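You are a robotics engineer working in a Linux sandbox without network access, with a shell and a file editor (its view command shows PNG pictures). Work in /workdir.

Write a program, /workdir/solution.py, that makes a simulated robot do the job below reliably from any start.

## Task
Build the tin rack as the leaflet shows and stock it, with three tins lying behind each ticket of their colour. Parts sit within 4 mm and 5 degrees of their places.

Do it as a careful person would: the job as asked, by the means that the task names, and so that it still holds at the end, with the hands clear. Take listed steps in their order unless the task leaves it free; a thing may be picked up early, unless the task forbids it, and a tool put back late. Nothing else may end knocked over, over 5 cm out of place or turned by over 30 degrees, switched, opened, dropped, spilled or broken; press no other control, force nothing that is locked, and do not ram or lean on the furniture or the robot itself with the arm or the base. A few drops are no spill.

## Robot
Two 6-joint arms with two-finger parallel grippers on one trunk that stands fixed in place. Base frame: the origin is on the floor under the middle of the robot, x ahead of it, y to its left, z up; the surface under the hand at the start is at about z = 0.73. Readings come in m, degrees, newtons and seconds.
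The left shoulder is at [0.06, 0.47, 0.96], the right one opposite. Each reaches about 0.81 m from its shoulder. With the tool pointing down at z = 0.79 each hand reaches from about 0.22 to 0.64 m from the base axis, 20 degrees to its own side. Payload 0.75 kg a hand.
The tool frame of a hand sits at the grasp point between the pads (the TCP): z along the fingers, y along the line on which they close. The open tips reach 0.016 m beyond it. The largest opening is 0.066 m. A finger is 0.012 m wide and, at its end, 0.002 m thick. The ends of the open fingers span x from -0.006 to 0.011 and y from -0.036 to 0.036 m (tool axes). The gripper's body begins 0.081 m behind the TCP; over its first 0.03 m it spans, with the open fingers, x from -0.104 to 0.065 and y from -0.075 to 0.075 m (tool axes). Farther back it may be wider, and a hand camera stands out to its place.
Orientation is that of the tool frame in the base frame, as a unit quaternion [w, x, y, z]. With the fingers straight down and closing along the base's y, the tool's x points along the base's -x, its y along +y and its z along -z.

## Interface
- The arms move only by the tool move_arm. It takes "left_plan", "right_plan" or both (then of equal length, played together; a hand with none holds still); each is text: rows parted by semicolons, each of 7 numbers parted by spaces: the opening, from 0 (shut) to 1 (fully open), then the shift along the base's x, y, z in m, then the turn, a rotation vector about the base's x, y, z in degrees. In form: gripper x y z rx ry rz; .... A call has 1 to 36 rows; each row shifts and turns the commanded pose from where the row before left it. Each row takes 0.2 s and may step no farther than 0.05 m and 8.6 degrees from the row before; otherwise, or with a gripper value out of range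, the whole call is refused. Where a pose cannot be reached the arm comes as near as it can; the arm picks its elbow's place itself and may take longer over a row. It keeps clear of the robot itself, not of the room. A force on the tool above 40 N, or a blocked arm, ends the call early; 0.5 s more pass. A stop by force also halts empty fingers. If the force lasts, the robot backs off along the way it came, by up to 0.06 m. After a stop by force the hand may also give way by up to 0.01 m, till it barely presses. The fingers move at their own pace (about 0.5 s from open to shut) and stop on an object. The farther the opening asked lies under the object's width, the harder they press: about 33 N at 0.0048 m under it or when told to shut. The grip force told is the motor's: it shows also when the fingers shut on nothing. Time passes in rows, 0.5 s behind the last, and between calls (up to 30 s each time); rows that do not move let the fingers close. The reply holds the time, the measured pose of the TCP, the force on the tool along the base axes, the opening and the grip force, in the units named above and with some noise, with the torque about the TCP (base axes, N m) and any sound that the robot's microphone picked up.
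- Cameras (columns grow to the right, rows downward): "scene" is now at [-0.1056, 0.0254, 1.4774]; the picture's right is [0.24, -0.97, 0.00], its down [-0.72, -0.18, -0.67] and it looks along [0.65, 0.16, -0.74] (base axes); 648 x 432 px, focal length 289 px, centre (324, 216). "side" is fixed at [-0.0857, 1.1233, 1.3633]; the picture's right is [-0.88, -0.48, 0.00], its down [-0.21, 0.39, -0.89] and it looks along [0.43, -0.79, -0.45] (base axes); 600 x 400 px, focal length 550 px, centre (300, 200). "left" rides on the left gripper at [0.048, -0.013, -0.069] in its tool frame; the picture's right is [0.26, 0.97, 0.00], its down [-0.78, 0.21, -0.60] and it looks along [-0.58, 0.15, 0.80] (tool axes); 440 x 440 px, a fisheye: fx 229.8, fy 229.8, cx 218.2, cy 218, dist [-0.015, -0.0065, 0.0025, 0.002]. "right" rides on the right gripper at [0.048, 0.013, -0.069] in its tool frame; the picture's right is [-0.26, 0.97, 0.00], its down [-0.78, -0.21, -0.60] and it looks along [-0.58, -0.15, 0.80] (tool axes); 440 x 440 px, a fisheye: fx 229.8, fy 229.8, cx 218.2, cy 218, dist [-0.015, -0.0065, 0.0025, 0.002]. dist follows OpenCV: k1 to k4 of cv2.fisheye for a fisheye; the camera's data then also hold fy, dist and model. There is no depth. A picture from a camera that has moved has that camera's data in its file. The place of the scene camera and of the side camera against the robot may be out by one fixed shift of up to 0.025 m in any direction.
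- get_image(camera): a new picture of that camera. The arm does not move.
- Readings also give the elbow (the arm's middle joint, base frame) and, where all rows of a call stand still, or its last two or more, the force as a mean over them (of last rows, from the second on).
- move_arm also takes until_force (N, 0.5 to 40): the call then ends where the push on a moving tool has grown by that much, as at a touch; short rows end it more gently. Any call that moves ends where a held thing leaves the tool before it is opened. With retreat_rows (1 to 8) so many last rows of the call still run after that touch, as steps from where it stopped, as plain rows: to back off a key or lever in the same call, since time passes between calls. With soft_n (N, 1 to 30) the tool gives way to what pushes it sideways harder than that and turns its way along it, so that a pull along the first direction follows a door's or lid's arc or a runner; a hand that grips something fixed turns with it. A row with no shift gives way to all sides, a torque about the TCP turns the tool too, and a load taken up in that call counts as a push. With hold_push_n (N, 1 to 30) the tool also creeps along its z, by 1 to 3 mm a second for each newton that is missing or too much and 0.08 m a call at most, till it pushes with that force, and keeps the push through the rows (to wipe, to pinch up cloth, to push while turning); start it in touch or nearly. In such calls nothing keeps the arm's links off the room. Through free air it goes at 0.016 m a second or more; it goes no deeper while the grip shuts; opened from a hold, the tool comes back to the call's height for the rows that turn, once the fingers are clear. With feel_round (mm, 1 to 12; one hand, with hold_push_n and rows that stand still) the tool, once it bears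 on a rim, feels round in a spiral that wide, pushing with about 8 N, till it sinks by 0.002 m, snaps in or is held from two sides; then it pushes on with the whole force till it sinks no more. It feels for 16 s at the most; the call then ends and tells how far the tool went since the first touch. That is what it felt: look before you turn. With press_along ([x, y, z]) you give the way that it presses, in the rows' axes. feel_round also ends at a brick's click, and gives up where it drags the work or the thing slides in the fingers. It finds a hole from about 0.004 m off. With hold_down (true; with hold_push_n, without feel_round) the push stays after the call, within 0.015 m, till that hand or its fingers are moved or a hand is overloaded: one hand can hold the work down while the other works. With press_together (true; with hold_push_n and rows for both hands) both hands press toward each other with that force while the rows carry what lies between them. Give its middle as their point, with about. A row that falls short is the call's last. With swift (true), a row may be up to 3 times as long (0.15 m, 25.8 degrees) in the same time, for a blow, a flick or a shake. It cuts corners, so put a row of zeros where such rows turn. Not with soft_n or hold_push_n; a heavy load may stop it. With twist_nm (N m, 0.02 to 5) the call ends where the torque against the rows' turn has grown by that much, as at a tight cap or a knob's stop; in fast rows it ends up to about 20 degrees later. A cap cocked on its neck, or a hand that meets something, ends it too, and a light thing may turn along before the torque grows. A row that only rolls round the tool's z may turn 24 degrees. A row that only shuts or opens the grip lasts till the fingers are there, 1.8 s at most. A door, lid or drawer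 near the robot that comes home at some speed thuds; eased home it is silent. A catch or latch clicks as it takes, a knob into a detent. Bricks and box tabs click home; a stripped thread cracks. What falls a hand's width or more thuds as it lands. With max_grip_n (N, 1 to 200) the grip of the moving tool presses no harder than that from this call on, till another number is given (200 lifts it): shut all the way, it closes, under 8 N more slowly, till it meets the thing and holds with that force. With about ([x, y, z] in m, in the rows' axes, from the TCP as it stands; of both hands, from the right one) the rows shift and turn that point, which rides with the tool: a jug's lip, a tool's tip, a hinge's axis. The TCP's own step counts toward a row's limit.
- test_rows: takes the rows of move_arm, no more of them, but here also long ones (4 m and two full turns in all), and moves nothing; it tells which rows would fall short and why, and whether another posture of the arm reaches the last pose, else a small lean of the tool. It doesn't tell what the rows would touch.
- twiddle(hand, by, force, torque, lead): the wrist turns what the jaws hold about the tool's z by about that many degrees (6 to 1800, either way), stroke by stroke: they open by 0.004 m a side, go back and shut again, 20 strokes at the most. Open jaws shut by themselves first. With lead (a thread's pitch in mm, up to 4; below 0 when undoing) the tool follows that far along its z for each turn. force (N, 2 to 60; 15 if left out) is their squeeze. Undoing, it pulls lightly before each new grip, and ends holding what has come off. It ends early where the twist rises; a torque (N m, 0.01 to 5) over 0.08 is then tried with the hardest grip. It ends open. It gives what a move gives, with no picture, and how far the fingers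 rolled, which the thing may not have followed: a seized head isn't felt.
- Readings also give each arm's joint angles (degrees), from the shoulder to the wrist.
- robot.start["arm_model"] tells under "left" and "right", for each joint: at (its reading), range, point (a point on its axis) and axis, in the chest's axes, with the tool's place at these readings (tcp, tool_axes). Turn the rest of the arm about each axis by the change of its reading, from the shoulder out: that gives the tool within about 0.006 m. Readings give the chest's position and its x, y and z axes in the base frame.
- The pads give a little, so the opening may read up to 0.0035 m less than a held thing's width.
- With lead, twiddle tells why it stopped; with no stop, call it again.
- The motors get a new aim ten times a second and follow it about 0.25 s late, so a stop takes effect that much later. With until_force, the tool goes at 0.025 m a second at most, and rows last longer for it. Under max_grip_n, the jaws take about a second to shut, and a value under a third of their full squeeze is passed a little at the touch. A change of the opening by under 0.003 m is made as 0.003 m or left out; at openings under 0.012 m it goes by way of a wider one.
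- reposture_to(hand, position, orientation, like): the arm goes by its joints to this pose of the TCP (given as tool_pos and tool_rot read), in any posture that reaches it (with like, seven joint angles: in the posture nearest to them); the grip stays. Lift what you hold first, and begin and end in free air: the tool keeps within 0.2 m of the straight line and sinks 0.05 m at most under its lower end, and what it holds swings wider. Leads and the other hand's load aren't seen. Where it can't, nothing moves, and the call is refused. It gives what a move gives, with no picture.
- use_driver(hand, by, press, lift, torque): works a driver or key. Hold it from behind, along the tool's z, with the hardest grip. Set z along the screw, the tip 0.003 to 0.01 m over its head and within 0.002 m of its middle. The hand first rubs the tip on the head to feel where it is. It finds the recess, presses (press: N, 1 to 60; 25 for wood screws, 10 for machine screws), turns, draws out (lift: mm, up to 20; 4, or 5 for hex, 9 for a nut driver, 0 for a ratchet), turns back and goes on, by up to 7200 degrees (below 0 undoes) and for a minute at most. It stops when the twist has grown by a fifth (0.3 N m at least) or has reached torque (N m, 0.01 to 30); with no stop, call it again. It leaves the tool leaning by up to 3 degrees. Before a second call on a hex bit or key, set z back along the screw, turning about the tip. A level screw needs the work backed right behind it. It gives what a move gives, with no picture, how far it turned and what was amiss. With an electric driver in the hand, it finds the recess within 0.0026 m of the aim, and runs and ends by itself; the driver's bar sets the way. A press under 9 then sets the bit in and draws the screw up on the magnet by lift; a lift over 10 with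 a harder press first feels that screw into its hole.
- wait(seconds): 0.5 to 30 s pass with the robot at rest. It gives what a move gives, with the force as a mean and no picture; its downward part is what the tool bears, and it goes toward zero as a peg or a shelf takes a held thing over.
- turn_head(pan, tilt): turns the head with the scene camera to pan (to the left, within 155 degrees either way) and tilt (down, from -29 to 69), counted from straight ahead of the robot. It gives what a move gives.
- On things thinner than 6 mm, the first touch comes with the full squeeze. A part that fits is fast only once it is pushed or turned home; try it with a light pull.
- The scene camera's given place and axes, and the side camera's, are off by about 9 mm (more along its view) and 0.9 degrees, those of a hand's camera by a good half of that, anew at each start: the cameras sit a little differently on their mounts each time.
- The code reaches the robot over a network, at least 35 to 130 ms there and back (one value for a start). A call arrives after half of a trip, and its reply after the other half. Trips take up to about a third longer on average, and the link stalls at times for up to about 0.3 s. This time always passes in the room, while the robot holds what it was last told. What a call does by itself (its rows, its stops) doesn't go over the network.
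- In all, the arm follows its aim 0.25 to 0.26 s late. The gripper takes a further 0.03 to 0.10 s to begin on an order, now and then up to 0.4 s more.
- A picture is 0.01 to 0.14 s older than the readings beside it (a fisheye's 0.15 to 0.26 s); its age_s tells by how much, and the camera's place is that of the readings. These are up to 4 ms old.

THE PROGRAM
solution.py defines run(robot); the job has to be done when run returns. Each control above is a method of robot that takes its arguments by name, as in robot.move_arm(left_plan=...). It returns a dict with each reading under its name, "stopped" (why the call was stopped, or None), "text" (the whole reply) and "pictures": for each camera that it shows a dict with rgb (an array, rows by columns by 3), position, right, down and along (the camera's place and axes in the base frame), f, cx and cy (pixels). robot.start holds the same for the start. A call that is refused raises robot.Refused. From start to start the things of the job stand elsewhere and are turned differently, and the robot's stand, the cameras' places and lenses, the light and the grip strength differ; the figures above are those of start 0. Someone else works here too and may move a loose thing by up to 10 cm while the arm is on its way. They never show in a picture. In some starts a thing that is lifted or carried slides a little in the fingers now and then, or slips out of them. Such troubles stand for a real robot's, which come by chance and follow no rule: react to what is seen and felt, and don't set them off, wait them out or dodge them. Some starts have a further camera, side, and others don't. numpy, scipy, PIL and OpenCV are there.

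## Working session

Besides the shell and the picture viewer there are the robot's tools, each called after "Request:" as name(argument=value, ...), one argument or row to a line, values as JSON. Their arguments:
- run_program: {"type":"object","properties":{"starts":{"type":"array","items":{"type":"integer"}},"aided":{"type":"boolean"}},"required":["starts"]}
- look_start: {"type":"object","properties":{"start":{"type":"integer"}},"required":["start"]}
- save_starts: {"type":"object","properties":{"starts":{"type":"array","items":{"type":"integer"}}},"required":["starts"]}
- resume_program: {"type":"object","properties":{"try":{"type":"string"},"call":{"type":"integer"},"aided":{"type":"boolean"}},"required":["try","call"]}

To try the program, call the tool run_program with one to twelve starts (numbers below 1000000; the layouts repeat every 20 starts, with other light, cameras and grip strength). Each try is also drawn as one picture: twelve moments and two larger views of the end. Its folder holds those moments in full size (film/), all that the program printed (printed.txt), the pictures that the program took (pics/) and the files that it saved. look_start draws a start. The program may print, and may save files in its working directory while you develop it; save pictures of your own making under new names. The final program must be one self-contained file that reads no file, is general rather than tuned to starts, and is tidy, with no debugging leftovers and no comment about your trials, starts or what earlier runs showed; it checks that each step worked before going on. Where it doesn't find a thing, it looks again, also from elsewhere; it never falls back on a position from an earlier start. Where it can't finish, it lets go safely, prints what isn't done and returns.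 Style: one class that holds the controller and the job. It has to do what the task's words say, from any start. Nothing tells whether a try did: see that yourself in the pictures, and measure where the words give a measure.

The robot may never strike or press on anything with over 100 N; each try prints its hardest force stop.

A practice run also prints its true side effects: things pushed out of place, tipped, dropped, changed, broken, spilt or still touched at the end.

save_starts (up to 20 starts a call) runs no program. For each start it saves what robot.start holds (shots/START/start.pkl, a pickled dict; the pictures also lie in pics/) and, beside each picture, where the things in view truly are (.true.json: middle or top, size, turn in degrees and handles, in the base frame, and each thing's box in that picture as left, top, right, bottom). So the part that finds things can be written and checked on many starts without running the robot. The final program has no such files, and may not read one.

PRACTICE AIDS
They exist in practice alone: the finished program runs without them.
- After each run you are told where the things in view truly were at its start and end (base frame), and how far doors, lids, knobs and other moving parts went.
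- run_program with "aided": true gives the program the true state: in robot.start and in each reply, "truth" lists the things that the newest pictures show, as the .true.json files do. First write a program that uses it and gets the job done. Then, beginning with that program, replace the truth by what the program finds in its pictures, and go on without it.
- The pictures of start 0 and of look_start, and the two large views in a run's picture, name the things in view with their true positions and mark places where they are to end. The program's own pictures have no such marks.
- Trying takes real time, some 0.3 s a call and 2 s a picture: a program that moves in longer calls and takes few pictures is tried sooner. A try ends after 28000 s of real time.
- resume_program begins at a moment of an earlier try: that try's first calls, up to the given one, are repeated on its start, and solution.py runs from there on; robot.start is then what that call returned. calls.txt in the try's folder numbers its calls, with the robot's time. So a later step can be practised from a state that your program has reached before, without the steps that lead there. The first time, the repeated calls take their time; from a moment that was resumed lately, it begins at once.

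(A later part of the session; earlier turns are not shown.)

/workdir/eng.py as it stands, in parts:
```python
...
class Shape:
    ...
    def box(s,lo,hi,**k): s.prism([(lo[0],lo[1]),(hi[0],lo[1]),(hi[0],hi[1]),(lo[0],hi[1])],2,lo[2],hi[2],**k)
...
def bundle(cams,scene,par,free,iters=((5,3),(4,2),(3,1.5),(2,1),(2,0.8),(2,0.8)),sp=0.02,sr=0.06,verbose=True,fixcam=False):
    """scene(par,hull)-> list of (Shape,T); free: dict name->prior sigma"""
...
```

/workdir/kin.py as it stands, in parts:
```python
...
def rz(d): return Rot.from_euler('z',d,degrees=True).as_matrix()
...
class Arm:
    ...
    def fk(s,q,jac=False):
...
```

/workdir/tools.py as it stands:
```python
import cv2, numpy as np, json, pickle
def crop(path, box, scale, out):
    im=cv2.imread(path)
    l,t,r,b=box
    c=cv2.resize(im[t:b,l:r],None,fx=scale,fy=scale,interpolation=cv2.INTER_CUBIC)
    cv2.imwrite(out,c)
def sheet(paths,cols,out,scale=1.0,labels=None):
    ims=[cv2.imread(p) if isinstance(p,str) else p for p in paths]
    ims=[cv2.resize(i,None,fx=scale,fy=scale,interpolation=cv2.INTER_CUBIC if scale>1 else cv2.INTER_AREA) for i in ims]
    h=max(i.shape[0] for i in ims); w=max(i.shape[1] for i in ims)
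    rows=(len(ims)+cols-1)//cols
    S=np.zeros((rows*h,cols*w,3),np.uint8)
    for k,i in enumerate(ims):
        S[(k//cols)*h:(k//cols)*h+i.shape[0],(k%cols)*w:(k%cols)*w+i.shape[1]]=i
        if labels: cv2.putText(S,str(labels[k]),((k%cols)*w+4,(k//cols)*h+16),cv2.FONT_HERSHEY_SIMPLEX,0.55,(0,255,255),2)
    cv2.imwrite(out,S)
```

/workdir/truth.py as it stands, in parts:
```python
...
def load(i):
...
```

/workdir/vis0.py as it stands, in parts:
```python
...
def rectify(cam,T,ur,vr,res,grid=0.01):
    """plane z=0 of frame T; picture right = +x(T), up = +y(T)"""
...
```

View /workdir/v/a.png

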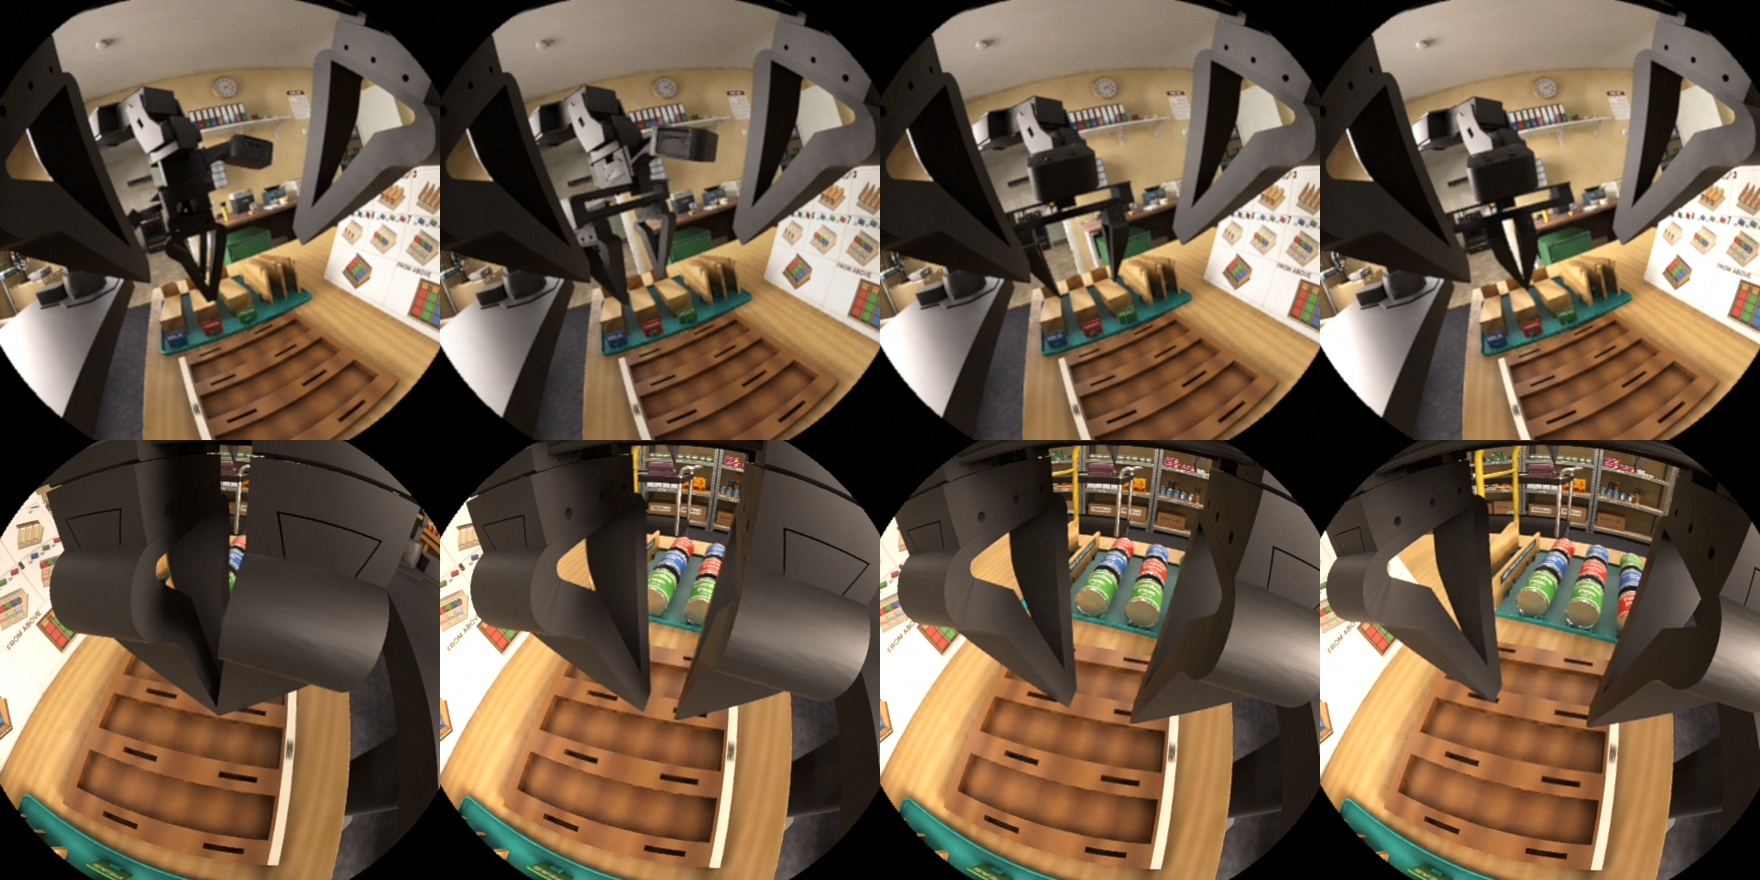

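```bash
cd /workdir; cat > a_grip.py <<'EOF'
from shapes0 import *
from tools import *
L=pickle.load(open('runs/004_start1/log.pkl','rb'));s=pickle.load(open('shots/1/start.pkl','rb'))
A={h:Arm(s['arm_model'][h],np.array(s['chest position'])) for h in('left','right')}
X={'left':np.array([ 0.21,-0.37,0.65,0.53,-2.35,-0.42,1.56,3.08,-0.01,-0.45,-0.05,-0.05]),'right':np.array([-0.66,-1.4,1.08,2.36,-0.83,3.41,1.22,-5.6,3.76,0.1,-0.2,-0.05])}
def tool(h,st):
    q=np.array(st[h+'_joint angles'])[[0,1,3,4,5,6]];p,R=A[h].fk(q+X[h][:6]);return T_(R,p)
def cam(l):
    h=l['cam'];c=Cam(l['pic']);q=np.array(l['state'][h+'_joint angles'])[[0,1,3,4,5,6]];p0,R0=A[h].fk(q);x=X[h]
    c.T=tool(h,l['state'])@inv(T_(R0,p0))@c.T0@ex(np.r_[x[6:9]*1e-3,np.radians(x[9:12])]);return c
P=[l for l in L if 'pic' in l]
if __name__=='__main__':
    ims=[]
    def gam(i): return ((i/255.)**0.6*255).astype(np.uint8)
    for k,R,off in((0,[[1,0,0],[0,0,1],[0,-1,0]],(0,-0.036,0)),(0,[[1,0,0],[0,0,1],[0,-1,0]],(0,0,0)),(2,[[0,0,-1],[1,0,0],[0,-1,0]],(0,0,0)),(3,[[0,0,-1],[1,0,0],[0,-1,0]],(0,0,0))):
        ims.append(gam(rectify(cam(P[k]),tool('left',P[k]['state'])@T_(np.array(R),off),(-0.13,0.1) if k==0 else (-0.1,0.1),(-0.03,0.2),0.0005)))
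    sheet(ims,4,'v/a.png')
    print([l['state']['left_finger_gap'] for l in P])
EOF
python3 a_grip.py
```

```text
[0.066, 0.066, 0.066, 0.0, 0.0, 0.0129, 0.026, 0.0399]
```

View /workdir/v/a.png

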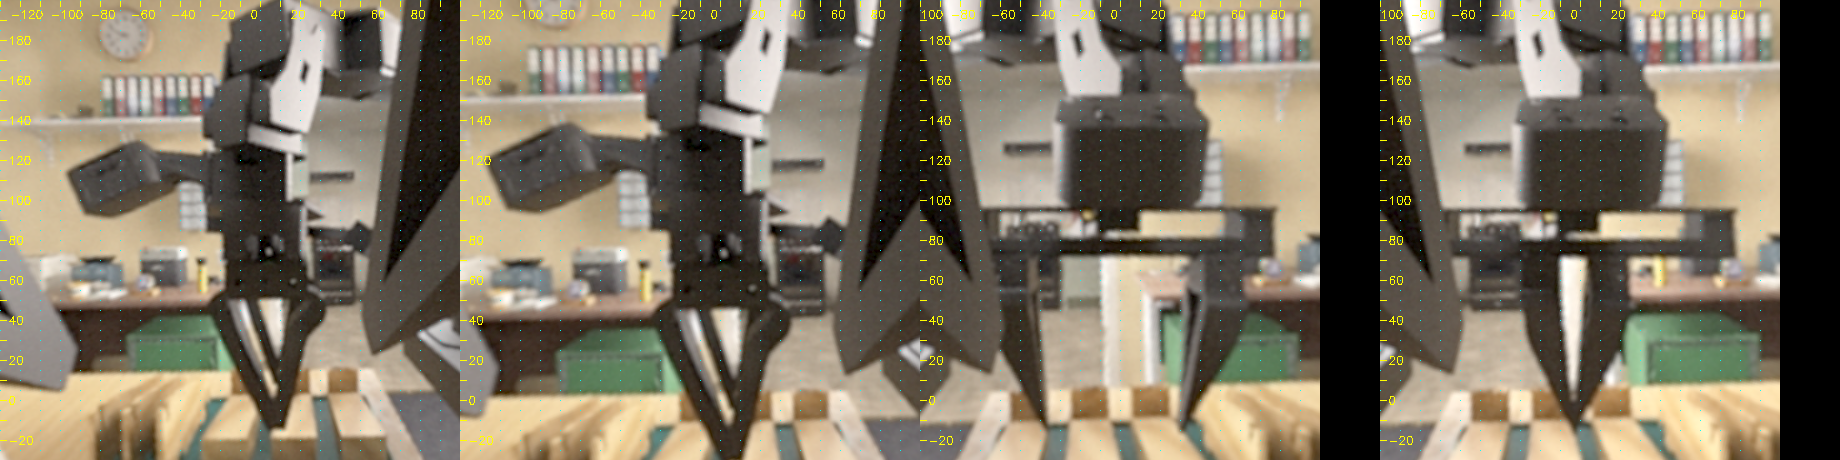

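```bash
cd /workdir
cat > m_kin2.py <<'EOF'
from shapes0 import *
import m_left,m_right
from scipy.optimize import least_squares
np.set_printoptions(linewidth=200,suppress=True)
L=m_left.L;s=pickle.load(open('shots/1/start.pkl','rb'))
A={h:Arm(s['arm_model'][h],np.array(s['chest position'])) for h in('left','right')}
PL,TL=pickle.load(open('fit_left.pkl','rb'));pb,TB=pickle.load(open('fit_base.pkl','rb'))
ks=list(range(2,27));ks.remove(12);cams=[]
for k in ks:
    c=Cam(L[k]['pic']);c.T=TL.get(k,m_left.Ts[k]).copy();cams.append(c)
P=bundle(cams,m_left.scene,dict(PL,lh=57.5),{k:4 for k in 'dx dy bx by ba'.split()},iters=((4,2),(3,1.5),(2,1),(2,1),(2,1)),sp=0.01,sr=0.03)
def tau(h,q):
    p,R,J,ax,pt=A[h].fk(q,True);g=np.array([0,0,-9.81]);t=np.zeros(6)
    for mass,c,n in((0.8,(pt[1]+pt[2])/2,2),(0.75,(pt[2]+pt[4])/2,3),(0.8,p-0.12*R[:,2]-0.012*R[:,0],6)):
        t[:n]+=np.sum(ax[:n]*np.cross(c-pt[:n],mass*g),1)
    return t
Q=[np.array(L[k]['state']['left_joint angles'])[[0,1,3,4,5,6]] for k in ks];TA=[tau('left',q) for q in Q]
for mode in(0,1,2,3):
    def res(x):
        W=T_(p=[0.4,0.2,0])@T_(rz(x[2]),[x[0]*1e-3,x[1]*1e-3,0])@T_(p=[-0.4,-0.2,0]);r=[]
        for c,q,t in zip(cams,Q,TA):
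            dq=x[3:9]+(mode&1)*x[15:21]*t+(mode>>1)*x[21:27]*np.tanh(t/0.05)
            p0,R0=A['left'].fk(q);p1,R1=A['left'].fk(q+dq);Pd=T_(R1,p1)@inv(T_(R0,p0))@c.T0@ex(np.r_[x[9:12]*1e-3,np.radians(x[12:15])]);T=W@c.T
            r+=[*((T[:3,3]-Pd[:3,3])*1000),*(Rot.from_matrix(T[:3,:3]@Pd[:3,:3].T).as_rotvec(degrees=True)*3)]
        return np.r_[r,x/np.array([.4,.4,.1]+[3]*6+[4]*3+[.5]*3+[1]*12)*.3]
    o=least_squares(res,np.zeros(27),loss='soft_l1',f_scale=0.5);R_=o.fun[:6*len(ks)].reshape(-1,6)
    print(mode,o.x.round(2),'rms',np.sqrt((R_**2).mean(0)).round(2))
    if mode in(0,1): print(np.abs(R_).max(1).round(1))
EOF
python3 m_kin2.py
python3 -c "
from tools import *
L=pickle.load(open('runs/003_start1/log.pkl','rb'));M=pickle.load(open('runs/004_start1/log.pkl','rb'))
P=[l for l in M if 'pic' in l]
def f(l,box):
    i=cv2.rotate(cv2.cvtColor(l['pic']['rgb'],cv2.COLOR_RGB2BGR),cv2.ROTATE_180)[box[1]:box[3],box[0]:box[2]]
    return cv2.resize(((i/255.)**0.6*255).astype(np.uint8),None,fx=3,fy=3,interpolation=cv2.INTER_CUBIC)
sheet([f(L[10],(60,130,380,310)),f(P[5],(100,130,360,310))],2,'v/a.png')
"
```

```text
[(939, 0.87), (880, 0.96), (1024, 0.77), (954, 0.85), (784, 0.77), (524, 0.87), (687, 0.96), (777, 0.88), (647, 0.71), (754, 0.74), (906, 0.72), (842, 0.9), (1034, 0.82), (1038, 0.85), (740, 0.86), (520, 0.73), (524, 0.81), (678, 0.77), (623, 0.79), (679, 0.9), (748, 0.9), (557, 0.9), (753, 0.77), (623, 0.63)]
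dx=527.23(0.06), dy=350.27(0.06), bx=439.18(0.09), by=41.59(0.04), ba=3.58(0.02)
0 [ 5.18 -0.28 -0.13 -0.15 -0.12  0.26  0.59 -2.27 -0.62  1.81  3.54  0.43 -0.39 -0.17 -0.1   0.    0.    0.    0.    0.    0.    0.    0.    0.    0.    0.    0.  ] rms [0.47 1.63 0.88 0.79 0.45 0.47]
[0.4 0.2 0.7 0.3 1.4 0.6 0.3 0.3 1.  0.4 0.4 0.7 0.4 0.6 0.6 2.1 1.6 1.8 0.9 0.9 0.6 0.7 2.4 7.4]
1 [ 5.23 -0.28 -0.13 -0.16 -0.06  0.23  0.58 -2.27 -0.62  1.81  3.6   0.44 -0.41 -0.18 -0.11 -0.   -0.01  0.01  0.14  0.01  0.1   0.    0.    0.    0.    0.    0.  ] rms [0.47 1.65 0.87 0.79 0.44 0.46]
[0.3 0.2 0.7 0.3 1.5 0.6 0.4 0.3 0.9 0.5 0.4 0.6 0.4 0.7 0.5 2.  1.6 1.7 0.9 0.9 0.6 0.7 2.4 7.5]
2 [ 5.21 -0.28 -0.13 -0.15 -0.11  0.22  0.58 -2.26 -0.65  1.81  3.56  0.54 -0.43 -0.18 -0.11 -0.   -0.   -0.   -0.   -0.   -0.    0.   -0.01  0.02  0.07  0.02  1.19] rms [0.48 1.64 0.88 0.77 0.44 0.44]
3 [ 5.23 -0.28 -0.13 -0.16 -0.08  0.18  0.58 -2.25 -0.66  1.81  3.59  0.54 -0.44 -0.18 -0.11 -0.   -0.01  0.01  0.17  0.06  0.05  0.    0.04  0.02  0.05  0.01  1.41] rms [0.48 1.66 0.87 0.78 0.45 0.43]
```

View /workdir/v/a.png

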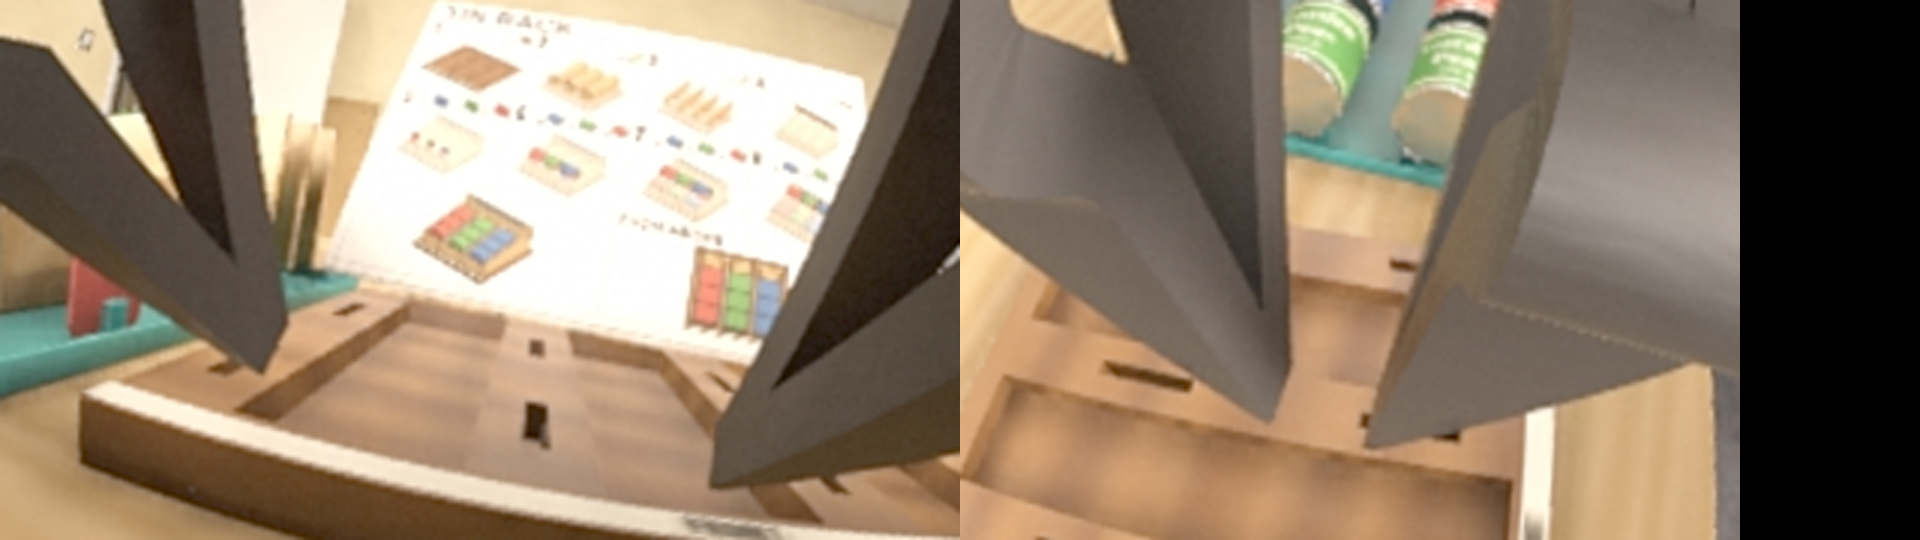

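```bash
cd /workdir && ls && wc -l *.py
```

```text
a_fric.py
a_grip.py
eng.py
fit_base.pkl
fit_cams.pkl
fit_left.pkl
fit_right.pkl
kin.py
lib0.py
m_base.py
m_kin.py
m_kin2.py
m_left.py
m_right.py
pics
runs
shapes0.py
shots
solution.py
start0
tools.py
truth.py
v
vis0.py
   17 a_fric.py
   18 a_grip.py
  157 eng.py
   27 kin.py
   29 lib0.py
   23 m_base.py
   18 m_kin.py
   28 m_kin2.py
   18 m_left.py
   22 m_right.py
   43 shapes0.py
   60 solution.py
   16 tools.py
   10 truth.py
   38 vis0.py
  524 total
```

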